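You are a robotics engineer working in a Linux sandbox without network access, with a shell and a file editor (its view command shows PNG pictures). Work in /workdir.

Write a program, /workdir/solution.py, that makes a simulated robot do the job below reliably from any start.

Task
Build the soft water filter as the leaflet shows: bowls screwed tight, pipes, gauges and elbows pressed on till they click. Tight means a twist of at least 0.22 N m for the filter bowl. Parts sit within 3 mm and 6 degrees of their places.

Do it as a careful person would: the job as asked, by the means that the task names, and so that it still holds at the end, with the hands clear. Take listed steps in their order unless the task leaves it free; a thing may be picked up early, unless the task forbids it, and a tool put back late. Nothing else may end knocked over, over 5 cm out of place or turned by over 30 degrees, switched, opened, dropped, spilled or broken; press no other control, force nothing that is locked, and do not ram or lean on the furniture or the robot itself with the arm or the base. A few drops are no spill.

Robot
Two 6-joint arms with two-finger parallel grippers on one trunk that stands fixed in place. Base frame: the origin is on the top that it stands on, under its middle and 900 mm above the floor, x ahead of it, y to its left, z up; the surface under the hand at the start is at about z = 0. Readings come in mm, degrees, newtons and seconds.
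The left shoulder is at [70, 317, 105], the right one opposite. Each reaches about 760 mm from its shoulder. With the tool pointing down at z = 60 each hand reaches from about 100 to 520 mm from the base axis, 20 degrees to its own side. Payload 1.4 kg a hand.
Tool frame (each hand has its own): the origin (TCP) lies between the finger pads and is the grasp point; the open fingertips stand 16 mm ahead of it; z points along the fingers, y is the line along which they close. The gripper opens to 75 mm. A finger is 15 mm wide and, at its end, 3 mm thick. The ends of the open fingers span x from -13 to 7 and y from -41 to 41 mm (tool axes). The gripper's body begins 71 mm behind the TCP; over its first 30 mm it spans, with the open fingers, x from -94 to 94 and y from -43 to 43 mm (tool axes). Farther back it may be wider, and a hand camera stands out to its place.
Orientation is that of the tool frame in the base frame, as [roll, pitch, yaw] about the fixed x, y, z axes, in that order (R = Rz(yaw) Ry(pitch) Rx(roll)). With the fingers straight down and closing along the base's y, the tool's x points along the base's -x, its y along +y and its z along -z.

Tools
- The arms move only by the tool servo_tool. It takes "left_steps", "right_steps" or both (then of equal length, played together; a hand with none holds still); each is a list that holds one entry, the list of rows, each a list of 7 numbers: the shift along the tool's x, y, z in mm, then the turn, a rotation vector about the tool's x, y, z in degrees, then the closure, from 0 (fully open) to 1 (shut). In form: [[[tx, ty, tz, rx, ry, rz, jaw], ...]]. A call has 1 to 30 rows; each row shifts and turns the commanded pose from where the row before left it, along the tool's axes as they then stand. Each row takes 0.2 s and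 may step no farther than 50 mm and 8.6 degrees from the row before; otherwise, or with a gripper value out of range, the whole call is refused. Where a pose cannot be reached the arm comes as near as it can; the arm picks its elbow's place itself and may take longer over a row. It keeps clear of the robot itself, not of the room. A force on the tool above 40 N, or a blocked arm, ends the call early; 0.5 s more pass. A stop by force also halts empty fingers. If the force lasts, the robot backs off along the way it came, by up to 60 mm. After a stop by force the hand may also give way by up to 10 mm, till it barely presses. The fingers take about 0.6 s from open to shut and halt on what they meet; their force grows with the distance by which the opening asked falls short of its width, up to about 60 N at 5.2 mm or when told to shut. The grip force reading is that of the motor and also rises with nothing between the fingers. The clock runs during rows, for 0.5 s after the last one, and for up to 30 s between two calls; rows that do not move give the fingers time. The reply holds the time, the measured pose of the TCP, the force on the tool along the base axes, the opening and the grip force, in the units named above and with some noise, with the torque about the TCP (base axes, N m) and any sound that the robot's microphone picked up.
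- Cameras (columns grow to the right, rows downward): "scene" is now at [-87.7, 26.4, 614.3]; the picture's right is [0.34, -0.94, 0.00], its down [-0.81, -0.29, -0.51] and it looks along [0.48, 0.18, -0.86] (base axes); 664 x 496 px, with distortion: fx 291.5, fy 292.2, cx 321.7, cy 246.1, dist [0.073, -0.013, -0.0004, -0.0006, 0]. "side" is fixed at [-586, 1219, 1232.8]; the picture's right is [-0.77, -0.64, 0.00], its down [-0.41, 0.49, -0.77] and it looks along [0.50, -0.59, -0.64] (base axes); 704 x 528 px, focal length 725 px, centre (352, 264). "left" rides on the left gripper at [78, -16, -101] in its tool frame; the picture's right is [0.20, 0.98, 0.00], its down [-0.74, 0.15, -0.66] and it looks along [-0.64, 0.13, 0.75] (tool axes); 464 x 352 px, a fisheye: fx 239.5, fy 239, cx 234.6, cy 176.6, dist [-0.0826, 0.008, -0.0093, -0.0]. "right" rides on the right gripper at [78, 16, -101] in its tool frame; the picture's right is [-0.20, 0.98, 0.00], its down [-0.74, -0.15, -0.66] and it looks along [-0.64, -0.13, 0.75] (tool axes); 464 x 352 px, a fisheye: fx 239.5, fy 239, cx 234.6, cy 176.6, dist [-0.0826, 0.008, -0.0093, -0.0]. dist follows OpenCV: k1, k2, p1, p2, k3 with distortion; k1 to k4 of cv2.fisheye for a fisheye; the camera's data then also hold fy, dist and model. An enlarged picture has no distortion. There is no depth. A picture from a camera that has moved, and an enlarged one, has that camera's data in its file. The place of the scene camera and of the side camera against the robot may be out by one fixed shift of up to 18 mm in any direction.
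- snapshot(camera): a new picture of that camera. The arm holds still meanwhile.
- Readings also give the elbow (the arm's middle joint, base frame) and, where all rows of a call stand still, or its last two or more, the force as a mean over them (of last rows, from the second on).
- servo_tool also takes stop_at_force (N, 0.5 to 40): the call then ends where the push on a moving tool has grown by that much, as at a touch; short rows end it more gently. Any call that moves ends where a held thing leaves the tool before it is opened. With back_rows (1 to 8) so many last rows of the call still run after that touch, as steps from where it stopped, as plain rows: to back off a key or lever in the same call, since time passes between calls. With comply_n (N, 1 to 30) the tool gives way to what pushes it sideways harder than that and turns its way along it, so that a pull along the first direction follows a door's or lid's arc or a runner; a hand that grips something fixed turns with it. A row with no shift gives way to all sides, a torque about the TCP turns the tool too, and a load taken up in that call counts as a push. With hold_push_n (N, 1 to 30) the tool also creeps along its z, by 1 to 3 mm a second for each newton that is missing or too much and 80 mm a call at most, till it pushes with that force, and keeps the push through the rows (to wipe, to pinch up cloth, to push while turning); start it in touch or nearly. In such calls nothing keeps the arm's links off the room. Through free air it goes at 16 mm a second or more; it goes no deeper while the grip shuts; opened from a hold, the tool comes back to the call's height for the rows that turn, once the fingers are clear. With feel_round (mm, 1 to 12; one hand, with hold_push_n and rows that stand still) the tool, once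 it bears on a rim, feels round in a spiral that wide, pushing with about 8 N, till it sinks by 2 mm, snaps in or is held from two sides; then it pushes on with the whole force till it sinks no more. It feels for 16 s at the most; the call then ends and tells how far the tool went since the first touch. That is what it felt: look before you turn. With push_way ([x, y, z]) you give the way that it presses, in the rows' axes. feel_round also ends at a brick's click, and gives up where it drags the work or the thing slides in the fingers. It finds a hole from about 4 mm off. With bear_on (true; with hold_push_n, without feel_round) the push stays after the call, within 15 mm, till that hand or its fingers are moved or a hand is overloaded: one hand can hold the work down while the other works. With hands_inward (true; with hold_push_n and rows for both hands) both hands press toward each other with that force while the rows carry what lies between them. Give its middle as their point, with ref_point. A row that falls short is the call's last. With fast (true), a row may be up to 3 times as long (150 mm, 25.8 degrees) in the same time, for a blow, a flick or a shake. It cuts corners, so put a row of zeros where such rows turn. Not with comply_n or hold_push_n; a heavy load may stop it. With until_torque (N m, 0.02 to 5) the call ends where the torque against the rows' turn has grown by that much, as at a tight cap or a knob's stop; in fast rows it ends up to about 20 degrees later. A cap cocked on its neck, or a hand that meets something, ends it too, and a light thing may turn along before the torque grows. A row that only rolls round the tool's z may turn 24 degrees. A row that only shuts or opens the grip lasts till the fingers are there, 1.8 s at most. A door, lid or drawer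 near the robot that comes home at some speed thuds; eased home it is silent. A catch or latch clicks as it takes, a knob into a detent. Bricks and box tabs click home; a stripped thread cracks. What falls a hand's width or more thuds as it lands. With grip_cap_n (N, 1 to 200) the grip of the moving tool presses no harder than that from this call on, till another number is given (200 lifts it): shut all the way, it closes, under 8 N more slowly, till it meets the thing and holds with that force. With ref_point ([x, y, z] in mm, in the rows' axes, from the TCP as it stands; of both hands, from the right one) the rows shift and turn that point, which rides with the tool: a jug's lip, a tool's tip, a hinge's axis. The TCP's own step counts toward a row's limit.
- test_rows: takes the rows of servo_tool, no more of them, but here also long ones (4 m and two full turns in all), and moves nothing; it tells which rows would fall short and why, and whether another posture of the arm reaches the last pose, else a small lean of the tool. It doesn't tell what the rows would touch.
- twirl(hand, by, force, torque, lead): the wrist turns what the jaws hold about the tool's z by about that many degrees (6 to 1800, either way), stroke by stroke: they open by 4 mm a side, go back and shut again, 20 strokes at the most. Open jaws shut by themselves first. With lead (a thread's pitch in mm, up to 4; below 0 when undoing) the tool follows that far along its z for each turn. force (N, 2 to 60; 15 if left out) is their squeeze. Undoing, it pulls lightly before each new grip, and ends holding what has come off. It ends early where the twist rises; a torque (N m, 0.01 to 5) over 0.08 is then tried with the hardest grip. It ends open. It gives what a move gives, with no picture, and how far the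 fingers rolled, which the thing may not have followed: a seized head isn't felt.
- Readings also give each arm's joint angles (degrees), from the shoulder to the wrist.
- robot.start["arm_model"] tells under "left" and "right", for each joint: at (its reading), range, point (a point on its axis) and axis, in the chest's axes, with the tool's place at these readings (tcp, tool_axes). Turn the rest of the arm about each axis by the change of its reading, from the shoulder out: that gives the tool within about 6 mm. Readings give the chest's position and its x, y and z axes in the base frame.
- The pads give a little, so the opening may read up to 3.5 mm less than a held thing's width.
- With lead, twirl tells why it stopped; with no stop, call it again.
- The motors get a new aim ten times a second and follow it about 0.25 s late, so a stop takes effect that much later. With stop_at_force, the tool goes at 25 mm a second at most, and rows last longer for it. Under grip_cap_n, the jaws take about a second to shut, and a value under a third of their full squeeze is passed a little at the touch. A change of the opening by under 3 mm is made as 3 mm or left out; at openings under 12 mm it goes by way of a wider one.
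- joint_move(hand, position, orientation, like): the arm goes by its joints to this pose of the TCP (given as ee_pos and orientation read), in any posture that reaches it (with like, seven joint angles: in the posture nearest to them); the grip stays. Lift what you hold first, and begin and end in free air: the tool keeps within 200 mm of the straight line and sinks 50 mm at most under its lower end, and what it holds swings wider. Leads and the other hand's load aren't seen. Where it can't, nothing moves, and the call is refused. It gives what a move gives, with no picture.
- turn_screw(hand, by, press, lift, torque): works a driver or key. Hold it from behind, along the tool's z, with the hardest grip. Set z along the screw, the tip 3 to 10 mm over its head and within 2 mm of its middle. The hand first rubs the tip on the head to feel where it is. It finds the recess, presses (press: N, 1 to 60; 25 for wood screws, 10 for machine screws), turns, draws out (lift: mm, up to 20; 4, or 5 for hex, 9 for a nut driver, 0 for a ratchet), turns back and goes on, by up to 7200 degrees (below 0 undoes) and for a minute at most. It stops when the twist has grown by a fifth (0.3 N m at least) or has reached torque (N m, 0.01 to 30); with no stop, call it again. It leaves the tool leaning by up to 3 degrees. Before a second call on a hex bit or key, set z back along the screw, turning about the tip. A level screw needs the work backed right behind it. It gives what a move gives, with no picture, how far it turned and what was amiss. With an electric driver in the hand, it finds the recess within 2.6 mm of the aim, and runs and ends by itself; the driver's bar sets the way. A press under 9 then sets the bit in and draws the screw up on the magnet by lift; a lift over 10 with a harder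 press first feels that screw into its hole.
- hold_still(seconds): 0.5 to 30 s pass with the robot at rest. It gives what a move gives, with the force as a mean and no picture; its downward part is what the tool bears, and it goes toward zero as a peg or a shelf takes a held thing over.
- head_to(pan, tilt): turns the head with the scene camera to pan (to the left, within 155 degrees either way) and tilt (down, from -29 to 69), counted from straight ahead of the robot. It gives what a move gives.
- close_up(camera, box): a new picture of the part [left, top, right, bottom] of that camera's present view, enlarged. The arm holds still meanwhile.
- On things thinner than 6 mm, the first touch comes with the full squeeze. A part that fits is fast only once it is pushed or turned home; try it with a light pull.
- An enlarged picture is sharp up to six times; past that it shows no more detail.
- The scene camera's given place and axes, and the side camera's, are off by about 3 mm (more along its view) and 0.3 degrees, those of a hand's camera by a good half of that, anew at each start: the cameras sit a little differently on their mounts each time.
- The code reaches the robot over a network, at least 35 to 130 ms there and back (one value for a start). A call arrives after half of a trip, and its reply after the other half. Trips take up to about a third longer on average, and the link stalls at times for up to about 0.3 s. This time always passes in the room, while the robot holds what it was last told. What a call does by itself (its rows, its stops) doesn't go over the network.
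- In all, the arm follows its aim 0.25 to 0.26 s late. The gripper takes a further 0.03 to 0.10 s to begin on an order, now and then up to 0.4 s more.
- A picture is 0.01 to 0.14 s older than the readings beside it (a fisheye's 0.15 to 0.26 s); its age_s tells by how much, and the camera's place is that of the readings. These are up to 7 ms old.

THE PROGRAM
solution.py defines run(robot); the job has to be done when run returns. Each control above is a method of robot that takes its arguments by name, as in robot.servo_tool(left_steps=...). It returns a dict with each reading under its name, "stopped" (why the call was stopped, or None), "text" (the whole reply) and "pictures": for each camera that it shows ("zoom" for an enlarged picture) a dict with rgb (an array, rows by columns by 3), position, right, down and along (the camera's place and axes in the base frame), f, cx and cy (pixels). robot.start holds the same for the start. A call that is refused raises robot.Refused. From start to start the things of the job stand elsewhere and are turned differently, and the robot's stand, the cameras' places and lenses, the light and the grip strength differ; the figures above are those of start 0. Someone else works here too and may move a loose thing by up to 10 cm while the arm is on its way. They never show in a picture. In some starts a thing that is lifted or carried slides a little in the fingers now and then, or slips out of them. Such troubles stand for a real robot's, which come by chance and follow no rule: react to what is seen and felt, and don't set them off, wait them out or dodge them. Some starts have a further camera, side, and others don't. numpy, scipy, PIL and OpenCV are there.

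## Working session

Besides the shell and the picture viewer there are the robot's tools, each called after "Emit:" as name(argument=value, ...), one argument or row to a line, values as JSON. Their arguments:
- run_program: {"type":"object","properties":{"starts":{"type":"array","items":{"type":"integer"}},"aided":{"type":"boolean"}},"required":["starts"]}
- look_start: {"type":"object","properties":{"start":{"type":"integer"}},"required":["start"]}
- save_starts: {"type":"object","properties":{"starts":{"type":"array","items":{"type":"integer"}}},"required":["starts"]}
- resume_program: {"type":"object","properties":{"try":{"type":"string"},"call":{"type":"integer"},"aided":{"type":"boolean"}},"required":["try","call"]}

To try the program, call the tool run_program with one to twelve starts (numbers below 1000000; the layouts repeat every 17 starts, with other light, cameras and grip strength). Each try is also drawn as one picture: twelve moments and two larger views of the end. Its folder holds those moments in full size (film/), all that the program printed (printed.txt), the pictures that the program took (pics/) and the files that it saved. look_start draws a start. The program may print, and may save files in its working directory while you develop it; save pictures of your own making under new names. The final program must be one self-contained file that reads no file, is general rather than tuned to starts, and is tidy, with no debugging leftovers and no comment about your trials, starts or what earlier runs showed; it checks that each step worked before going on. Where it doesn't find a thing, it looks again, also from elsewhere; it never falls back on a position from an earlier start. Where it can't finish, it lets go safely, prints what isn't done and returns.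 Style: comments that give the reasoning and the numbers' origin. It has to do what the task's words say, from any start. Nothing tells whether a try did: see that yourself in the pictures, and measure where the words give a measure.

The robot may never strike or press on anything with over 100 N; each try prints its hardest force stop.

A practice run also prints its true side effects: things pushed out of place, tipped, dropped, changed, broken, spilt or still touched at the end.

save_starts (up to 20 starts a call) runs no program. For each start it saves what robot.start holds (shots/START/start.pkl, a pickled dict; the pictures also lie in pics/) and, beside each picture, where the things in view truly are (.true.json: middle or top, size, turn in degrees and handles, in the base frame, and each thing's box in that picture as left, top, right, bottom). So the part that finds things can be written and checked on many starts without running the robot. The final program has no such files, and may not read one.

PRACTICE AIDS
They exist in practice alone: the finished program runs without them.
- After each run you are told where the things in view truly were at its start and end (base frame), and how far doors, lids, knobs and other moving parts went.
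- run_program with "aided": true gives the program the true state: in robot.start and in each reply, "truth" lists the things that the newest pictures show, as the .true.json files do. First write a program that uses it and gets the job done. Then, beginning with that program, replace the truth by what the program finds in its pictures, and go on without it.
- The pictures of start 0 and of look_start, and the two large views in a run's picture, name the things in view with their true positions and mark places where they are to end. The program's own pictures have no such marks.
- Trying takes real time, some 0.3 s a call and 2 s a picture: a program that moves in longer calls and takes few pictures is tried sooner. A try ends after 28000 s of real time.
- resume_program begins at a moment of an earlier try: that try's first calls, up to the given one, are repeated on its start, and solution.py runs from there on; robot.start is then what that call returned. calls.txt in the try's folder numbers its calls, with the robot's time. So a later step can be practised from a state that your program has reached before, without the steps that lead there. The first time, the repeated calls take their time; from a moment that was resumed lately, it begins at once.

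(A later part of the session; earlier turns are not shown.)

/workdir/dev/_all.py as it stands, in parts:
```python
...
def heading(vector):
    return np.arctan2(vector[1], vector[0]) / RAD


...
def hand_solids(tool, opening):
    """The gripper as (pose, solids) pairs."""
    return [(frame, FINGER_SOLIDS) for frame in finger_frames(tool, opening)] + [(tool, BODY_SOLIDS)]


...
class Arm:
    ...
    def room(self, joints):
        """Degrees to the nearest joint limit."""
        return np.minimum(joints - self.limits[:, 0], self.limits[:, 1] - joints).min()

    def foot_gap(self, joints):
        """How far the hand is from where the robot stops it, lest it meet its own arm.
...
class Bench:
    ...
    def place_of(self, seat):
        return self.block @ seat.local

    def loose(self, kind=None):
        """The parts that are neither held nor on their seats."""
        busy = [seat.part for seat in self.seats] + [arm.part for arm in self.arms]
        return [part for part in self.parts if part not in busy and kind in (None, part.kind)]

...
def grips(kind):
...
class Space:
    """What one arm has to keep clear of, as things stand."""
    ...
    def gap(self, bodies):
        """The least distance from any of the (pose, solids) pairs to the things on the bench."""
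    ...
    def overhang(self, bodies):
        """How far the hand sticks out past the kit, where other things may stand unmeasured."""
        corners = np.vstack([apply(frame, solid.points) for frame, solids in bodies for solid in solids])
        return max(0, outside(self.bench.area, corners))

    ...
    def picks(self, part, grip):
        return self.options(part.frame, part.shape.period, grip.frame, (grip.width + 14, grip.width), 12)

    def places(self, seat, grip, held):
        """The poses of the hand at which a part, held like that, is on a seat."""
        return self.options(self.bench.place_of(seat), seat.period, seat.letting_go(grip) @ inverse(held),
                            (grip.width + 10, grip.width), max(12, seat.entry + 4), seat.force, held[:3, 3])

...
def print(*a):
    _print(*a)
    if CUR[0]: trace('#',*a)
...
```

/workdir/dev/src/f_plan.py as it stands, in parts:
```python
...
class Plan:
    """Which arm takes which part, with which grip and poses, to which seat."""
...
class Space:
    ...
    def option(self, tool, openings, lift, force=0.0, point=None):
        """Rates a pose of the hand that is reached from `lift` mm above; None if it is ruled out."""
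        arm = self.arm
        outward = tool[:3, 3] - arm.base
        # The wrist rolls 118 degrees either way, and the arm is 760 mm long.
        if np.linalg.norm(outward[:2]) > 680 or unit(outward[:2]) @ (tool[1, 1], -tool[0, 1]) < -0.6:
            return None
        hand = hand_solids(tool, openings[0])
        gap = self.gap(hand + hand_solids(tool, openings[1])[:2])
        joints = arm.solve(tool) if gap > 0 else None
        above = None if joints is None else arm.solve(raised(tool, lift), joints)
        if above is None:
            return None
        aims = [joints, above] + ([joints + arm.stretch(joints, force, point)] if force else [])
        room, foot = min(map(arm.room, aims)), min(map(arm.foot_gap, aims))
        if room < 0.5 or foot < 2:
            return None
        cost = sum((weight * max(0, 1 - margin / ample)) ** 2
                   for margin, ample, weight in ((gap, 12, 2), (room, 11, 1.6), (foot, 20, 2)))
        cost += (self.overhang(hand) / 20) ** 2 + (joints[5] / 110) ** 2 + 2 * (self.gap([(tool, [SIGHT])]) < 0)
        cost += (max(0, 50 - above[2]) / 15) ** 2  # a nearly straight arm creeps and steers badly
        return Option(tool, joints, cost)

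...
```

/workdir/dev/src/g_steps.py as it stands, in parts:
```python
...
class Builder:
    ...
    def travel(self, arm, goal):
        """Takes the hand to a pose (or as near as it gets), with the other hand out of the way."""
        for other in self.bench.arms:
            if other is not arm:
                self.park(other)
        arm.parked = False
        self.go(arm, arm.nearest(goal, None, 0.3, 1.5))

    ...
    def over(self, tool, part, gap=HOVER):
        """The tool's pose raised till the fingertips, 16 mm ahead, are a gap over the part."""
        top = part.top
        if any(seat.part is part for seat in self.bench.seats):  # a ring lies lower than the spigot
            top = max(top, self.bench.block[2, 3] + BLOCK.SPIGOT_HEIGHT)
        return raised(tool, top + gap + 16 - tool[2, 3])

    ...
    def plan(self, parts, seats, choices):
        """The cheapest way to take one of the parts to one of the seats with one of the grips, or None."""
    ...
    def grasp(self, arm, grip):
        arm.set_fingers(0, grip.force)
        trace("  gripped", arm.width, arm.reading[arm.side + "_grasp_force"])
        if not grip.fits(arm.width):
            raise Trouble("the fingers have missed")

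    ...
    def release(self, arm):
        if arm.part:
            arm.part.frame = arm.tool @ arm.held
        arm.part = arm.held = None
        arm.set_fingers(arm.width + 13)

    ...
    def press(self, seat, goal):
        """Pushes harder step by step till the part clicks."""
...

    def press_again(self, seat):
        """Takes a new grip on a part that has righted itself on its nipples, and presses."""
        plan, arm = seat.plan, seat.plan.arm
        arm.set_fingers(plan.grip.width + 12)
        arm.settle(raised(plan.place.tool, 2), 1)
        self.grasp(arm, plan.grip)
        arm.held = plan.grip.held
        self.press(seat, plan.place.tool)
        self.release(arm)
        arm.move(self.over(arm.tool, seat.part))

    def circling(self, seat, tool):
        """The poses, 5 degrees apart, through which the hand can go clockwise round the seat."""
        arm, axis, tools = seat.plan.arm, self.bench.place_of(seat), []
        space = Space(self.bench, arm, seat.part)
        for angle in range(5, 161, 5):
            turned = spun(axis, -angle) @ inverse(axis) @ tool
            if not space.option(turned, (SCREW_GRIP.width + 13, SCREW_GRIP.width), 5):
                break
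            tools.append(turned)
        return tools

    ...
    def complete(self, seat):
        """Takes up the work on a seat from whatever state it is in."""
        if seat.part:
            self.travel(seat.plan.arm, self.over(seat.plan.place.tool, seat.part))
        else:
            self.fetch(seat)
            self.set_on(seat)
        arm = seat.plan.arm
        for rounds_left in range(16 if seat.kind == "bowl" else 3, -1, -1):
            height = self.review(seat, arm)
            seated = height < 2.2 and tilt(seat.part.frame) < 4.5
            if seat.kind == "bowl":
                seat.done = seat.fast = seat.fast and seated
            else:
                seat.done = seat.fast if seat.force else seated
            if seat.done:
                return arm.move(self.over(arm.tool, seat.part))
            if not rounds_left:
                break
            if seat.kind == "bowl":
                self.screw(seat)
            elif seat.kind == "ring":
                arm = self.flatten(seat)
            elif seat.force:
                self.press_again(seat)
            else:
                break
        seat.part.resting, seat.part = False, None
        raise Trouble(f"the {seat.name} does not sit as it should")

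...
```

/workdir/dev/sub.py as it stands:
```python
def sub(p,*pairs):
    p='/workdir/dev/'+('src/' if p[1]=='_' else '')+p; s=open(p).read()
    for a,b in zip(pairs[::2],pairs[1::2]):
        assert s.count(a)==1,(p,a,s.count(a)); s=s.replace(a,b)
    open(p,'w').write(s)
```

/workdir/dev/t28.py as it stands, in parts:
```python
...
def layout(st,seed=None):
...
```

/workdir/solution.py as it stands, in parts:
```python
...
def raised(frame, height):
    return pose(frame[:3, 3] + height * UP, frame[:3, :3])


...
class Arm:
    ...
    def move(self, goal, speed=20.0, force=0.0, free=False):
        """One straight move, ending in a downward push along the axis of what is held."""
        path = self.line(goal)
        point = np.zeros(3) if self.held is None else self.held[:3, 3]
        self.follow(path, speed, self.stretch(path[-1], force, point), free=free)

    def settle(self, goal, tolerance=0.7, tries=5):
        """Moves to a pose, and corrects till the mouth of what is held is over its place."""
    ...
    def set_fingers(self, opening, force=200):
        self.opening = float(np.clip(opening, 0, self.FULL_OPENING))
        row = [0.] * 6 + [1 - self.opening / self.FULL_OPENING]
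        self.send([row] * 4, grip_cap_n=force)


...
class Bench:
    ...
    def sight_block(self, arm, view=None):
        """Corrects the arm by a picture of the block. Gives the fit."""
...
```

```bash
cd /workdir/dev && cat > t31.py <<'EOF'
from t28 import *
st=int(sys.argv[1]); B=layout(st,None); b=B.bench
for seat in b.seats[:13]:
    seat.part=b.loose(seat.kind)[0]; seat.part.frame=b.place_of(seat)
seat=b.seats[13]; part=b.loose(seat.kind)[0]; arm=b.arms[0]; S=Space(b,arm,part)
def d(o,g):
    return 'c%.1f gap%.0f room%.0f foot%.0f oh%.0f roll%.0f'%(o.cost,S.gap(hand_solids(o.tool,g.width+14)),arm.room(o.joints),arm.foot_gap(o.joints),S.overhang(hand_solids(o.tool,g.width+14)),o.joints[5])
for g in grips(seat.kind):
    P=S.picks(part,g); Q=S.places(seat,g,g.held)
    print(g.pitch,g.width,round(heading(g.frame[:3,1])-90),'| pick',[d(o,g) for o in P],'| place',[d(o,g) for o in Q])
EOF
python3 t31.py 13
```

```text
0 18 90 | pick ['c16.6 gap13 room29 foot105 oh81 roll25'] | place ['c1.9 gap12 room21 foot40 oh0 roll70']
0 18 -90 | pick [] | place ['c3.8 gap4 room21 foot40 oh0 roll-81']
0 33 0 | pick ['c10.7 gap13 room29 foot124 oh65 roll-55'] | place []
0 33 -180 | pick ['c17.9 gap13 room7 foot157 oh81 roll110'] | place []
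8 18 90 | pick ['c13.4 gap13 room36 foot94 oh73 roll27'] | place ['c2.0 gap12 room21 foot40 oh0 roll78']
8 18 -90 | pick [] | place ['c2.8 gap5 room19 foot40 oh0 roll-89']
8 33 0 | pick ['c14.4 gap13 room33 foot120 oh75 roll-58'] | place []
8 33 -180 | pick ['c17.0 gap13 room2 foot158 oh75 roll115'] | place []
15 18 90 | pick ['c10.4 gap13 room43 foot85 oh64 roll28'] | place ['c2.5 gap8 room20 foot40 oh0 roll84']
15 18 -90 | pick [] | place ['c2.2 gap9 room17 foot40 oh0 roll-97']
15 33 0 | pick ['c17.7 gap13 room36 foot119 oh83 roll-61'] | place []
15 33 -180 | pick [] | place []
22 18 90 | pick ['c7.5 gap13 room47 foot77 oh55 roll29'] | place ['c4.3 gap6 room18 foot40 oh0 roll92']
22 18 -90 | pick [] | place ['c2.4 gap11 room12 foot40 oh0 roll-104']
22 33 0 | pick ['c20.8 gap13 room39 foot117 oh90 roll-64'] | place []
22 33 -180 | pick [] | place []
30 18 90 | pick ['c4.6 gap13 room40 foot70 oh43 roll30'] | place ['c4.5 gap5 room15 foot40 oh0 roll101']
30 18 -90 | pick [] | place ['c3.8 gap10 room3 foot40 oh0 roll-113']
30 33 0 | pick ['c23.9 gap13 room42 foot117 oh97 roll-68'] | place []
30 33 -180 | pick [] | place []
38 18 90 | pick ['c2.3 gap13 room33 foot65 oh30 roll31'] | place ['c5.1 gap5 room5 foot39 oh0 roll111']
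38 18 -90 | pick [] | place []
38 33 0 | pick ['c26.4 gap13 room44 foot116 oh102 roll-72'] | place []
38 33 -180 | pick [] | place []
45 18 90 | pick ['c0.9 gap13 room26 foot63 oh18 roll31'] | place []
45 18 -90 | pick [] | place []
45 33 0 | pick ['c30.5 gap13 room41 foot116 oh110 roll-76'] | place []
45 33 -180 | pick [] | place []
```

```bash
cd /workdir/dev && cat > /tmp/ed4.py <<'EOF'
from sub import sub
s=open('/workdir/dev/src/g_steps.py').read()
def between(a,b): 
    i=s.index(a); return s[i:s.index(b,i)]
sub('g_steps.py',between('    def press_again(','    def circling('),
'''    def press_again(self, seat):
        """Takes the best grip there is on a part that has righted itself on its nipples, and presses."""
        bench, part = self.bench, seat.part
        spaces = {arm: Space(bench, arm, part) for arm in bench.arms}
        seat.plan = plan = min([Plan(arm, part, grip, place, seat, place)
                                for arm, grip in itertools.product(bench.arms, grips(seat.kind))
                                for place in spaces[arm].places(seat, grip, grip.held)],
                               key=lambda plan: plan.cost, default=seat.plan)
        arm, tool = plan.arm, plan.place.tool
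        self.travel(arm, self.over(tool, part))
        arm.set_fingers(plan.grip.width + 12)
        bench.sight_block(arm)
        arm.settle(raised(tool, 2), 1)
        self.grasp(arm, plan.grip)
        arm.held = plan.grip.held
        self.press(seat, tool)
        self.release(arm)
        arm.move(self.over(arm.tool, part))
        return arm

''','''                self.press_again(seat)
''','''                arm = self.press_again(seat)
''')
sub('f_plan.py','(self.overhang(hand) / 20) ** 2','(self.overhang(hand) / 25) ** 2')
EOF
PYTHONPATH=. python3 /tmp/ed4.py && ./b.sh e8.py && python3 -m pyflakes ../solution.py 2>/dev/null | head
```

```text
(no output)
```

Emit:
run_program(
  starts=[34,35,36,37,38,39,40,41,47,50],
)

```text
start 34: the program ran to its end; ended at 1538 s after 817 calls; force stops 0; side effects: none; picture: runs/026_start34/film.png
truly, at the start (base frame, mm): filter block middle [301.0, 186.0, 35.0], turned -89.0 degrees; sealing ring middle [312.0, -148.0, 19.0], turned -89.0 degrees; sediment cartridge middle [310.0, 487.0, 47.0], turned -89.0 degrees; sealing ring middle [313.0, -233.0, 19.0], turned -89.0 degrees; carbon cartridge middle [308.0, 572.0, 47.0], turned -89.0 degrees; sealing ring middle [413.0, -232.0, 19.0], turned -89.0 degrees; resin cartridge middle [312.0, 402.0, 47.0], turned -89.0 degrees; filter bowl middle [407.0, 403.0, 55.0], turned -89.0 degrees; filter bowl middle [405.0, 488.0, 55.0], turned -89.0 degrees; filter bowl middle [403.0, 573.0, 55.0], turned -89.0 degrees; inlet elbow middle [209.0, 562.0, 26.0], turned -89.0 degrees; outlet elbow middle [223.0, -233.0, 26.0], turned -89.0 degrees; pressure gauge middle [210.0, 485.0, 27.0], turned -89.0 degrees; link pipe middle [211.0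, 407.0, 25.0], turned -89.0 degrees; pressure gauge middle [222.0, -155.0, 27.0], turned -89.0 degrees; link pipe middle [412.0, -142.0, 25.0], turned -89.0 degrees
truly, at the end (base frame, mm): filter block middle [300.0, 187.0, 35.0], turned -89.0 degrees; sealing ring middle [330.0, 279.0, 42.0], turned -28.0 degrees; sediment cartridge middle [331.0, 277.0, 77.0], turned -119.0 degrees; sealing ring middle [333.0, 187.0, 42.0], turned -56.0 degrees; carbon cartridge middle [333.0, 187.0, 77.0], turned -119.0 degrees; sealing ring middle [333.0, 97.0, 42.0], turned -12.0 degrees; resin cartridge middle [334.0, 97.0, 77.0], turned -152.0 degrees; filter bowl middle [332.0, 187.0, 90.0], turned -114.0 degrees; filter bowl middle [334.0, 97.0, 90.0], turned -125.0 degrees; filter bowl middle [331.0, 277.0, 90.0], turned -91.0 degrees; inlet elbow middle [209.0, 562.0, 26.0], turned -89.0 degrees; outlet elbow middle [223.0, -232.0, 26.0], turned -89.0 degrees; pressure gauge middle [210.0, 485.0, 27.0], turned -89.0 degrees; link pipe middle [212.0, 407.0, 25.0], turned -89.0 degrees; pressure gauge middle [222.0, -155.0, 27.0], turned -89.0 degrees; link pipe middle [412.0, -141.0, 25.0], turned -89.0 degrees
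sediment bowl: the bowl is not where it was
first link pipe: no hand can take the link pipe
first link pipe: no hand can take the link pipe
first link pipe: no hand can take the link pipe
first link pipe: no hand can take the link pipe
Not done: first link pipe, second link pipe, inlet gauge, outlet gauge, inlet elbow, outlet elbow
cpu 314

start 35: the program ran to its end; ended at 1969 s after 1121 calls; force stops 0; side effects: none; picture: runs/026_start35/film.png
truly, at the start (base frame, mm): filter block middle [331.0, 182.0, 35.0], turned -90.0 degrees; sealing ring middle [335.0, -153.0, 19.0], turned -90.0 degrees; sediment cartridge middle [346.0, 482.0, 47.0], turned -90.0 degrees; sealing ring middle [335.0, -238.0, 19.0], turned -90.0 degrees; carbon cartridge middle [346.0, 567.0, 47.0], turned -90.0 degrees; sealing ring middle [435.0, -238.0, 19.0], turned -90.0 degrees; resin cartridge middle [346.0, 397.0, 47.0], turned -90.0 degrees; filter bowl middle [441.0, 397.0, 55.0], turned -90.0 degrees; filter bowl middle [441.0, 482.0, 55.0], turned -90.0 degrees; filter bowl middle [441.0, 567.0, 55.0], turned -90.0 degrees; inlet elbow middle [246.0, 560.0, 26.0], turned -90.0 degrees; outlet elbow middle [245.0, -235.0, 26.0], turned -90.0 degrees; pressure gauge middle [246.0, 482.0, 27.0], turned -90.0 degrees; link pipe middle [246.0, 404.0, 25.0], turned -90.0 degrees; pressure gauge middle [245.0, -158.0, 27.0], turned -90.0 degrees; link pipe middle [435.0, -148.0, 25.0], turned -90.0 degrees
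truly, at the end (base frame, mm): filter block middle [331.0, 183.0, 35.0], turned -90.0 degrees; sealing ring middle [362.0, 274.0, 42.0], turned -31.0 degrees; sediment cartridge middle [363.0, 272.0, 77.0], turned -135.0 degrees; sealing ring middle [364.0, 182.0, 42.0], turned -42.0 degrees; carbon cartridge middle [364.0, 183.0, 77.0], turned -120.0 degrees; sealing ring middle [363.0, 92.0, 42.0], turned -16.0 degrees; resin cartridge middle [364.0, 93.0, 77.0], turned -150.0 degrees; filter bowl middle [363.0, 183.0, 90.0], turned -114.0 degrees; filter bowl middle [363.0, 93.0, 90.0], turned -114.0 degrees; filter bowl middle [363.0, 273.0, 90.0], turned -132.0 degrees; inlet elbow middle [285.0, 330.0, 56.0], turned -90.0 degrees; outlet elbow middle [285.0, 35.0, 56.0], turned -90.0 degrees; pressure gauge middle [285.0, 85.0, 57.0], turned -90.0 degrees; link pipe middle [285.0, 227.0, 55.0], turned -90.0 degrees; pressure gauge middle [285.0, 281.0, 57.0], turned -90.0 degrees; link pipe middle [285.0, 139.0, 55.0], turned -90.0 degrees
inlet elbow: the inlet elbow does not show in the fingers
The filter is built.
cpu 355

start 36: the program ran to its end; ended at 451 s after 152 calls; force stops 0; side effects: none; picture: runs/026_start36/film.png
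truly, at the start (base frame, mm): filter block middle [326.0, 192.0, 35.0], turned -90.0 degrees; sealing ring middle [330.0, -143.0, 19.0], turned -90.0 degrees; sediment cartridge middle [343.0, 492.0, 47.0], turned -90.0 degrees; sealing ring middle [329.0, -228.0, 19.0], turned -90.0 degrees; carbon cartridge middle [343.0, 577.0, 47.0], turned -90.0 degrees; sealing ring middle [429.0, -228.0, 19.0], turned -90.0 degrees; resin cartridge middle [342.0, 407.0, 47.0], turned -90.0 degrees; filter bowl middle [437.0, 407.0, 55.0], turned -90.0 degrees; filter bowl middle [438.0, 492.0, 55.0], turned -90.0 degrees; filter bowl middle [438.0, 577.0, 55.0], turned -90.0 degrees; inlet elbow middle [243.0, 570.0, 26.0], turned -90.0 degrees; outlet elbow middle [239.0, -225.0, 26.0], turned -90.0 degrees; pressure gauge middle [243.0, 493.0, 27.0], turned -90.0 degrees; link pipe middle [242.0, 415.0, 25.0], turned -90.0 degrees; pressure gauge middle [240.0, -147.0, 27.0], turned -90.0 degrees; link pipe middle [430.0, -138.0, 25.0], turned -90.0 degrees
truly, at the end (base frame, mm): filter block middle [326.0, 192.0, 35.0], turned -90.0 degrees; sealing ring middle [359.0, 283.0, 42.0], turned -19.0 degrees; sediment cartridge middle [343.0, 492.0, 47.0], turned -90.0 degrees; sealing ring middle [329.0, -228.0, 19.0], turned -90.0 degrees; carbon cartridge middle [343.0, 577.0, 47.0], turned -90.0 degrees; sealing ring middle [429.0, -228.0, 19.0], turned -90.0 degrees; resin cartridge middle [342.0, 407.0, 47.0], turned -90.0 degrees; filter bowl middle [437.0, 407.0, 55.0], turned -90.0 degrees; filter bowl middle [438.0, 492.0, 55.0], turned -90.0 degrees; filter bowl middle [438.0, 577.0, 55.0], turned -90.0 degrees; inlet elbow middle [243.0, 570.0, 26.0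], turned -90.0 degrees; outlet elbow middle [239.0, -225.0, 26.0], turned -90.0 degrees; pressure gauge middle [243.0, 493.0, 27.0], turned -90.0 degrees; link pipe middle [242.0, 415.0, 25.0], turned -90.0 degrees; pressure gauge middle [240.0, -147.0, 27.0], turned -90.0 degrees; link pipe middle [430.0, -138.0, 25.0], turned -90.0 degrees
carbon sealing ring: the block is not where it was
carbon sealing ring: the block is not where it was
carbon sealing ring: the block is not where it was
carbon sealing ring: the block is not where it was
Not done: carbon sealing ring, resin sealing ring, resin cartridge, carbon cartridge, sediment cartridge, resin bowl, carbon bowl, sediment bowl, first link pipe, second link pipe, inlet gauge, outlet gauge, inlet elbow, outlet elbow
cpu 272

start 37: the program ran to its end; ended at 1887 s after 1117 calls; force stops 0; side effects: none; picture: runs/026_start37/film.png
truly, at the start (base frame, mm): filter block middle [335.0, 180.0, 35.0], turned -90.0 degrees; sealing ring middle [340.0, -155.0, 19.0], turned -90.0 degrees; sediment cartridge middle [350.0, 480.0, 47.0], turned -90.0 degrees; sealing ring middle [340.0, -240.0, 19.0], turned -90.0 degrees; carbon cartridge middle [350.0, 565.0, 47.0], turned -90.0 degrees; sealing ring middle [440.0, -240.0, 19.0], turned -90.0 degrees; resin cartridge middle [350.0, 395.0, 47.0], turned -90.0 degrees; filter bowl middle [445.0, 395.0, 55.0], turned -90.0 degrees; filter bowl middle [445.0, 480.0, 55.0], turned -90.0 degrees; filter bowl middle [445.0, 565.0, 55.0], turned -90.0 degrees; inlet elbow middle [250.0, 558.0, 26.0], turned -90.0 degrees; outlet elbow middle [250.0, -238.0, 26.0], turned -90.0 degrees; pressure gauge middle [250.0, 480.0, 27.0], turned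 -90.0 degrees; link pipe middle [250.0, 402.0, 25.0], turned -90.0 degrees; pressure gauge middle [250.0, -160.0, 27.0], turned -90.0 degrees; link pipe middle [440.0, -150.0, 25.0], turned -90.0 degrees
truly, at the end (base frame, mm): filter block middle [336.0, 181.0, 35.0], turned -90.0 degrees; sealing ring middle [367.0, 271.0, 42.0], turned -11.0 degrees; sediment cartridge middle [368.0, 270.0, 77.0], turned -120.0 degrees; sealing ring middle [369.0, 180.0, 42.0], turned -44.0 degrees; carbon cartridge middle [367.0, 180.0, 77.0], turned -120.0 degrees; sealing ring middle [367.0, 90.0, 42.0], turned -17.0 degrees; resin cartridge middle [368.0, 91.0, 77.0], turned -136.0 degrees; filter bowl middle [368.0, 90.0, 90.0], turned -117.0 degrees; filter bowl middle [368.0, 180.0, 90.0], turned -114.0 degrees; filter bowl middle [368.0, 270.0, 90.0], turned -157.0 degrees; inlet elbow middle [290.0, 328.0, 56.0], turned -91.0 degrees; outlet elbow middle [290.0, 33.0, 56.0], turned -90.0 degrees; pressure gauge middle [290.0, 83.0, 57.0], turned -90.0 degrees; link pipe middle [290.0, 225.0, 55.0], turned -90.0 degrees; pressure gauge middle [290.0, 279.0, 57.0], turned -90.0 degrees; link pipe middle [290.0, 137.0, 55.0], turned -90.0 degrees
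inlet elbow: the inlet elbow does not show in the fingers
inlet elbow: the inlet elbow does not show in the fingers
inlet elbow: the inlet elbow does not show in the fingers
The filter is built.
cpu 344

start 38: the program ran to its end; ended at 2063 s after 1196 calls; force stops 0; side effects: none; picture: runs/026_start38/film.png
truly, at the start (base frame, mm): filter block middle [335.0, 180.0, 35.0], turned -90.0 degrees; sealing ring middle [340.0, -155.0, 19.0], turned -90.0 degrees; sediment cartridge middle [350.0, 480.0, 47.0], turned -90.0 degrees; sealing ring middle [340.0, -240.0, 19.0], turned -90.0 degrees; carbon cartridge middle [350.0, 565.0, 47.0], turned -90.0 degrees; sealing ring middle [440.0, -240.0, 19.0], turned -90.0 degrees; resin cartridge middle [350.0, 395.0, 47.0], turned -90.0 degrees; filter bowl middle [445.0, 395.0, 55.0], turned -90.0 degrees; filter bowl middle [445.0, 480.0, 55.0], turned -90.0 degrees; filter bowl middle [445.0, 565.0, 55.0], turned -90.0 degrees; inlet elbow middle [250.0, 558.0, 26.0], turned -90.0 degrees; outlet elbow middle [250.0, -238.0, 26.0], turned -90.0 degrees; pressure gauge middle [250.0, 480.0, 27.0], turned -90.0 degrees; link pipe middle [250.0, 402.0, 25.0], turned -90.0 degrees; pressure gauge middle [250.0, -160.0, 27.0], turned -90.0 degrees; link pipe middle [440.0, -150.0, 25.0], turned -90.0 degrees
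truly, at the end (base frame, mm): filter block middle [336.0, 180.0, 35.0], turned -90.0 degrees; sealing ring middle [367.0, 271.0, 42.0], turned -23.0 degrees; sediment cartridge middle [367.0, 271.0, 77.0], turned -120.0 degrees; sealing ring middle [368.0, 180.0, 42.0], turned -46.0 degrees; carbon cartridge middle [367.0, 180.0, 77.0], turned -105.0 degrees; sealing ring middle [367.0, 90.0, 42.0], turned -19.0 degrees; resin cartridge middle [367.0, 90.0, 77.0], turned -135.0 degrees; filter bowl middle [367.0, 90.0, 90.0], turned -130.0 degrees; filter bowl middle [368.0, 180.0, 90.0], turned -114.0 degrees; filter bowl middle [368.0, 270.0, 90.0], turned -156.0 degrees; inlet elbow middle [290.0, 328.0, 56.0], turned -90.0 degrees; outlet elbow middle [289.0, 33.0, 56.0], turned -90.0 degrees; pressure gauge middle [289.0, 82.0, 57.0], turned -90.0 degrees; link pipe middle [290.0, 224.0, 55.0], turned -90.0 degrees; pressure gauge middle [290.0, 278.0, 57.0], turned -90.0 degrees; link pipe middle [290.0, 136.0, 55.0], turned -90.0 degrees
truly, parts that move: starch trigger turns from 0 (shut) to 20 (open) degrees: -0 at the start, -0 to -0 on the way, -0 at the end
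resin bowl: the bowl is not where it was
inlet elbow: the inlet elbow does not show in the fingers
inlet elbow: the inlet elbow does not show in the fingers
inlet elbow: the inlet elbow does not show in the fingers
The filter is built.
cpu 353

start 39: the program ran to its end; ended at 395 s after 109 calls; force stops 0; side effects: none; picture: runs/026_start39/film.png
truly, at the start (base frame, mm): filter block middle [319.0, 191.0, 35.0], turned -90.0 degrees; sealing ring middle [324.0, -144.0, 19.0], turned -90.0 degrees; sediment cartridge middle [334.0, 491.0, 47.0], turned -90.0 degrees; sealing ring middle [324.0, -229.0, 19.0], turned -90.0 degrees; carbon cartridge middle [334.0, 576.0, 47.0], turned -90.0 degrees; sealing ring middle [424.0, -229.0, 19.0], turned -90.0 degrees; resin cartridge middle [334.0, 406.0, 47.0], turned -90.0 degrees; filter bowl middle [429.0, 406.0, 55.0], turned -90.0 degrees; filter bowl middle [429.0, 491.0, 55.0], turned -90.0 degrees; filter bowl middle [429.0, 576.0, 55.0], turned -90.0 degrees; inlet elbow middle [234.0, 568.0, 26.0], turned -90.0 degrees; outlet elbow middle [234.0, -227.0, 26.0], turned -90.0 degrees; pressure gauge middle [234.0, 491.0, 27.0], turned -90.0 degrees; link pipe middle [234.0, 413.0, 25.0], turned -90.0 degrees; pressure gauge middle [234.0, -149.0, 27.0], turned -90.0 degrees; link pipe middle [424.0, -139.0, 25.0], turned -90.0 degrees
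truly, at the end (base frame, mm): filter block middle [319.0, 191.0, 35.0], turned -90.0 degrees; sealing ring middle [350.0, 281.0, 42.0], turned -14.0 degrees; sediment cartridge middle [334.0, 491.0, 47.0], turned -90.0 degrees; sealing ring middle [324.0, -229.0, 19.0], turned -90.0 degrees; carbon cartridge middle [334.0, 576.0, 47.0], turned -90.0 degrees; sealing ring middle [424.0, -229.0, 19.0], turned -90.0 degrees; resin cartridge middle [334.0, 406.0, 47.0], turned -90.0 degrees; filter bowl middle [429.0, 406.0, 55.0], turned -90.0 degrees; filter bowl middle [429.0, 491.0, 55.0], turned -90.0 degrees; filter bowl middle [429.0, 576.0, 55.0], turned -90.0 degrees; inlet elbow middle [234.0, 568.0, 26.0], turned -90.0 degrees; outlet elbow middle [234.0, -227.0, 26.0], turned -90.0 degrees; pressure gauge middle [234.0, 491.0, 27.0], turned -90.0 degrees; link pipe middle [234.0, 413.0, 25.0], turned -90.0 degrees; pressure gauge middle [234.0, -149.0, 27.0], turned -90.0 degrees; link pipe middle [424.0, -139.0, 25.0], turned -90.0 degrees
carbon sealing ring: the block is not where it was
carbon sealing ring: the block is not where it was
carbon sealing ring: the block is not where it was
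carbon sealing ring: the block is not where it was
Not done: carbon sealing ring, resin sealing ring, resin cartridge, carbon cartridge, sediment cartridge, resin bowl, carbon bowl, sediment bowl, first link pipe, second link pipe, inlet gauge, outlet gauge, inlet elbow, outlet elbow
cpu 282

start 40: the program ran to its end; ended at 2009 s after 1075 calls; force stops 0; side effects: none; picture: runs/026_start40/film.png
truly, at the start (base frame, mm): filter block middle [335.0, 180.0, 35.0], turned -90.0 degrees; sealing ring middle [340.0, -155.0, 19.0], turned -90.0 degrees; sediment cartridge middle [350.0, 480.0, 47.0], turned -90.0 degrees; sealing ring middle [340.0, -240.0, 19.0], turned -90.0 degrees; carbon cartridge middle [350.0, 565.0, 47.0], turned -90.0 degrees; sealing ring middle [440.0, -240.0, 19.0], turned -90.0 degrees; resin cartridge middle [350.0, 395.0, 47.0], turned -90.0 degrees; filter bowl middle [445.0, 395.0, 55.0], turned -90.0 degrees; filter bowl middle [445.0, 480.0, 55.0], turned -90.0 degrees; filter bowl middle [445.0, 565.0, 55.0], turned -90.0 degrees; inlet elbow middle [250.0, 558.0, 26.0], turned -90.0 degrees; outlet elbow middle [250.0, -238.0, 26.0], turned -90.0 degrees; pressure gauge middle [250.0, 480.0, 27.0], turned -90.0 degrees; link pipe middle [250.0, 402.0, 25.0], turned -90.0 degrees; pressure gauge middle [250.0, -160.0, 27.0], turned -90.0 degrees; link pipe middle [440.0, -150.0, 25.0], turned -90.0 degrees
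truly, at the end (base frame, mm): filter block middle [335.0, 181.0, 35.0], turned -90.0 degrees; sealing ring middle [367.0, 272.0, 42.0], turned -17.0 degrees; sediment cartridge middle [368.0, 271.0, 77.0], turned -123.0 degrees; sealing ring middle [367.0, 180.0, 42.0], turned -42.0 degrees; carbon cartridge middle [367.0, 181.0, 77.0], turned -105.0 degrees; sealing ring middle [367.0, 91.0, 42.0], turned -15.0 degrees; resin cartridge middle [367.0, 91.0, 77.0], turned -135.0 degrees; filter bowl middle [367.0, 91.0, 90.0], turned -120.0 degrees; filter bowl middle [367.0, 181.0, 90.0], turned -114.0 degrees; filter bowl middle [368.0, 271.0, 90.0], turned 85.0 degrees; inlet elbow middle [289.0, 328.0, 56.0], turned -89.0 degrees; outlet elbow middle [289.0, 33.0, 56.0], turned -90.0 degrees; pressure gauge middle [289.0, 83.0, 57.0], turned -90.0 degrees; link pipe middle [289.0, 225.0, 55.0], turned -90.0 degrees; pressure gauge middle [290.0, 279.0, 57.0], turned -90.0 degrees; link pipe middle [289.0, 137.0, 55.0], turned -90.0 degrees
sediment bowl: the bowl is beside its seat
inlet elbow: the inlet elbow does not show in the fingers
The filter is built.
cpu 352

start 41: the program ran to its end; ended at 2142 s after 1010 calls; force stops 0; side effects: none; picture: runs/026_start41/film.png
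truly, at the start (base frame, mm): filter block middle [293.0, 188.0, 35.0], turned -91.0 degrees; sealing ring middle [291.0, -147.0, 19.0], turned -91.0 degrees; sediment cartridge middle [314.0, 487.0, 47.0], turned -91.0 degrees; sealing ring middle [289.0, -232.0, 19.0], turned -91.0 degrees; carbon cartridge middle [316.0, 572.0, 47.0], turned -91.0 degrees; sealing ring middle [389.0, -235.0, 19.0], turned -91.0 degrees; resin cartridge middle [313.0, 402.0, 47.0], turned -91.0 degrees; filter bowl middle [408.0, 400.0, 55.0], turned -91.0 degrees; filter bowl middle [409.0, 485.0, 55.0], turned -91.0 degrees; filter bowl middle [411.0, 570.0, 55.0], turned -91.0 degrees; inlet elbow middle [216.0, 567.0, 26.0], turned -91.0 degrees; outlet elbow middle [199.0, -228.0, 26.0], turned -91.0 degrees; pressure gauge middle [214.0, 489.0, 27.0], turned -91.0 degrees; link pipe middle [213.0, 411.0, 25.0], turned -91.0 degrees; pressure gauge middle [201.0, -151.0, 27.0], turned -91.0 degrees; link pipe middle [391.0, -145.0, 25.0], turned -91.0 degrees
truly, at the end (base frame, mm): filter block middle [293.0, 188.0, 35.0], turned -91.0 degrees; sealing ring middle [326.0, 277.0, 42.0], turned -10.0 degrees; sediment cartridge middle [326.0, 277.0, 77.0], turned -136.0 degrees; sealing ring middle [325.0, 187.0, 42.0], turned -48.0 degrees; carbon cartridge middle [325.0, 188.0, 77.0], turned -166.0 degrees; sealing ring middle [323.0, 97.0, 42.0], turned -14.0 degrees; resin cartridge middle [322.0, 98.0, 77.0], turned -151.0 degrees; filter bowl middle [323.0, 98.0, 90.0], turned -165.0 degrees; filter bowl middle [325.0, 188.0, 90.0], turned -147.0 degrees; filter bowl middle [327.0, 278.0, 90.0], turned -135.0 degrees; inlet elbow middle [216.0, 567.0, 26.0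], turned -91.0 degrees; outlet elbow middle [199.0, -228.0, 26.0], turned -91.0 degrees; pressure gauge middle [214.0, 490.0, 27.0], turned -91.0 degrees; link pipe middle [213.0, 412.0, 25.0], turned -91.0 degrees; pressure gauge middle [201.0, -150.0, 27.0], turned -91.0 degrees; link pipe middle [391.0, -144.0, 25.0], turned -91.0 degrees
first link pipe: the link pipe is not where it was
first link pipe: the link pipe is not where it was
first link pipe: the link pipe is not where it was
first link pipe: the link pipe is not where it was
Not done: first link pipe, second link pipe, inlet gauge, outlet gauge, inlet elbow, outlet elbow
cpu 362

start 47: the program ran to its end; ended at 1772 s after 903 calls; force stops 0; side effects: none; picture: runs/026_start47/film.png
truly, at the start (base frame, mm): filter block middle [287.0, 182.0, 35.0], turned -89.0 degrees; sealing ring middle [297.0, -153.0, 19.0], turned -89.0 degrees; sediment cartridge middle [298.0, 482.0, 47.0], turned -89.0 degrees; sealing ring middle [298.0, -238.0, 19.0], turned -89.0 degrees; carbon cartridge middle [296.0, 567.0, 47.0], turned -89.0 degrees; sealing ring middle [398.0, -236.0, 19.0], turned -89.0 degrees; resin cartridge middle [299.0, 397.0, 47.0], turned -89.0 degrees; filter bowl middle [394.0, 399.0, 55.0], turned -89.0 degrees; filter bowl middle [393.0, 484.0, 55.0], turned -89.0 degrees; filter bowl middle [391.0, 569.0, 55.0], turned -89.0 degrees; inlet elbow middle [196.0, 558.0, 26.0], turned -89.0 degrees; outlet elbow middle [208.0, -237.0, 26.0], turned -89.0 degrees; pressure gauge middle [198.0, 481.0, 27.0], turned -89.0 degrees; link pipe middle [199.0, 403.0, 25.0], turned -89.0 degrees; pressure gauge middle [207.0, -159.0, 27.0], turned -89.0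 degrees; link pipe middle [397.0, -146.0, 25.0], turned -89.0 degrees
truly, at the end (base frame, mm): filter block middle [287.0, 183.0, 35.0], turned -89.0 degrees; sealing ring middle [318.0, 274.0, 42.0], turned -11.0 degrees; sediment cartridge middle [317.0, 274.0, 77.0], turned -134.0 degrees; sealing ring middle [318.0, 183.0, 42.0], turned -43.0 degrees; carbon cartridge middle [318.0, 183.0, 77.0], turned -119.0 degrees; sealing ring middle [319.0, 93.0, 42.0], turned -15.0 degrees; resin cartridge middle [320.0, 93.0, 77.0], turned -164.0 degrees; filter bowl middle [319.0, 183.0, 90.0], turned -116.0 degrees; filter bowl middle [320.0, 93.0, 90.0], turned 141.0 degrees; filter bowl middle [318.0, 273.0, 90.0], turned -157.0 degrees; inlet elbow middle [197.0, 559.0, 26.0], turned -89.0 degrees; outlet elbow middle [208.0, -236.0, 26.0], turned -89.0 degrees; pressure gauge middle [198.0, 481.0, 27.0], turned -89.0 degrees; link pipe middle [199.0, 403.0, 25.0], turned -89.0 degrees; pressure gauge middle [207.0, -159.0, 27.0], turned -89.0 degrees; link pipe middle [397.0, -146.0, 25.0], turned -89.0 degrees
resin bowl: the left arm was stopped: stopped in row 8 (left hand): the held thing left the tool; the commanded pose is now the measured one
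carbon bowl: the left arm was stopped: stopped in row 8 (left hand): the held thing left the tool; the commanded pose is now the measured one
sediment bowl: the left arm was stopped: stopped in row 7 (left hand): the held thing left the tool; the commanded pose is now the measured one
first link pipe: no hand can take the link pipe
first link pipe: no hand can take the link pipe
first link pipe: no hand can take the link pipe
first link pipe: no hand can take the link pipe
Not done: first link pipe, second link pipe, inlet gauge, outlet gauge, inlet elbow, outlet elbow
cpu 345

start 50: the program ran to its end; ended at 1930 s after 1031 calls; force stops 0; side effects: none; picture: runs/026_start50/film.png
truly, at the start (base frame, mm): filter block middle [300.0, 187.0, 35.0], turned -92.0 degrees; sealing ring middle [295.0, -148.0, 19.0], turned -92.0 degrees; sediment cartridge middle [324.0, 486.0, 47.0], turned -92.0 degrees; sealing ring middle [292.0, -233.0, 19.0], turned -92.0 degrees; carbon cartridge middle [327.0, 571.0, 47.0], turned -92.0 degrees; sealing ring middle [392.0, -236.0, 19.0], turned -92.0 degrees; resin cartridge middle [321.0, 401.0, 47.0], turned -92.0 degrees; filter bowl middle [416.0, 398.0, 55.0], turned -92.0 degrees; filter bowl middle [419.0, 483.0, 55.0], turned -92.0 degrees; filter bowl middle [422.0, 568.0, 55.0], turned -92.0 degrees; inlet elbow middle [227.0, 567.0, 26.0], turned -92.0 degrees; outlet elbow middle [202.0, -228.0, 26.0], turned -92.0 degrees; pressure gauge middle [224.0, 489.0, 27.0], turned -92.0 degrees; link pipe middle [222.0, 411.0, 25.0], turned -92.0 degrees; pressure gauge middle [204.0, -150.0, 27.0], turned -92.0 degrees; link pipe middle [395.0, -146.0, 25.0], turned -92.0 degrees
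truly, at the end (base frame, mm): filter block middle [300.0, 187.0, 35.0], turned -92.0 degrees; sealing ring middle [335.0, 277.0, 42.0], turned -19.0 degrees; sediment cartridge middle [335.0, 276.0, 77.0], turned -121.0 degrees; sealing ring middle [333.0, 186.0, 42.0], turned -33.0 degrees; carbon cartridge middle [332.0, 187.0, 77.0], turned -106.0 degrees; sealing ring middle [329.0, 96.0, 42.0], turned -19.0 degrees; resin cartridge middle [329.0, 96.0, 77.0], turned -152.0 degrees; filter bowl middle [329.0, 96.0, 90.0], turned -121.0 degrees; filter bowl middle [332.0, 186.0, 90.0], turned -121.0 degrees; filter bowl middle [335.0, 276.0, 90.0], turned -136.0 degrees; inlet elbow middle [263.0, 325.0, 68.0], turned -94.0 degrees; outlet elbow middle [202.0, -227.0, 26.0], turned -92.0 degrees; pressure gauge middle [251.0, 91.0, 57.0], turned -92.0 degrees; link pipe middle [256.0, 233.0, 55.0], turned -92.0 degrees; pressure gauge middle [258.0, 287.0, 57.0], turned -91.0 degrees; link pipe middle [253.0, 145.0, 55.0], turned -92.0 degrees
outlet gauge: the gauge lies otherwise than planned for
inlet elbow: the inlet elbow is beside its seat
inlet elbow: the inlet elbow lies otherwise than planned for
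inlet elbow: no hand can take the inlet elbow
inlet elbow: no hand can take the inlet elbow
Not done: inlet elbow, outlet elbow
cpu 343
```

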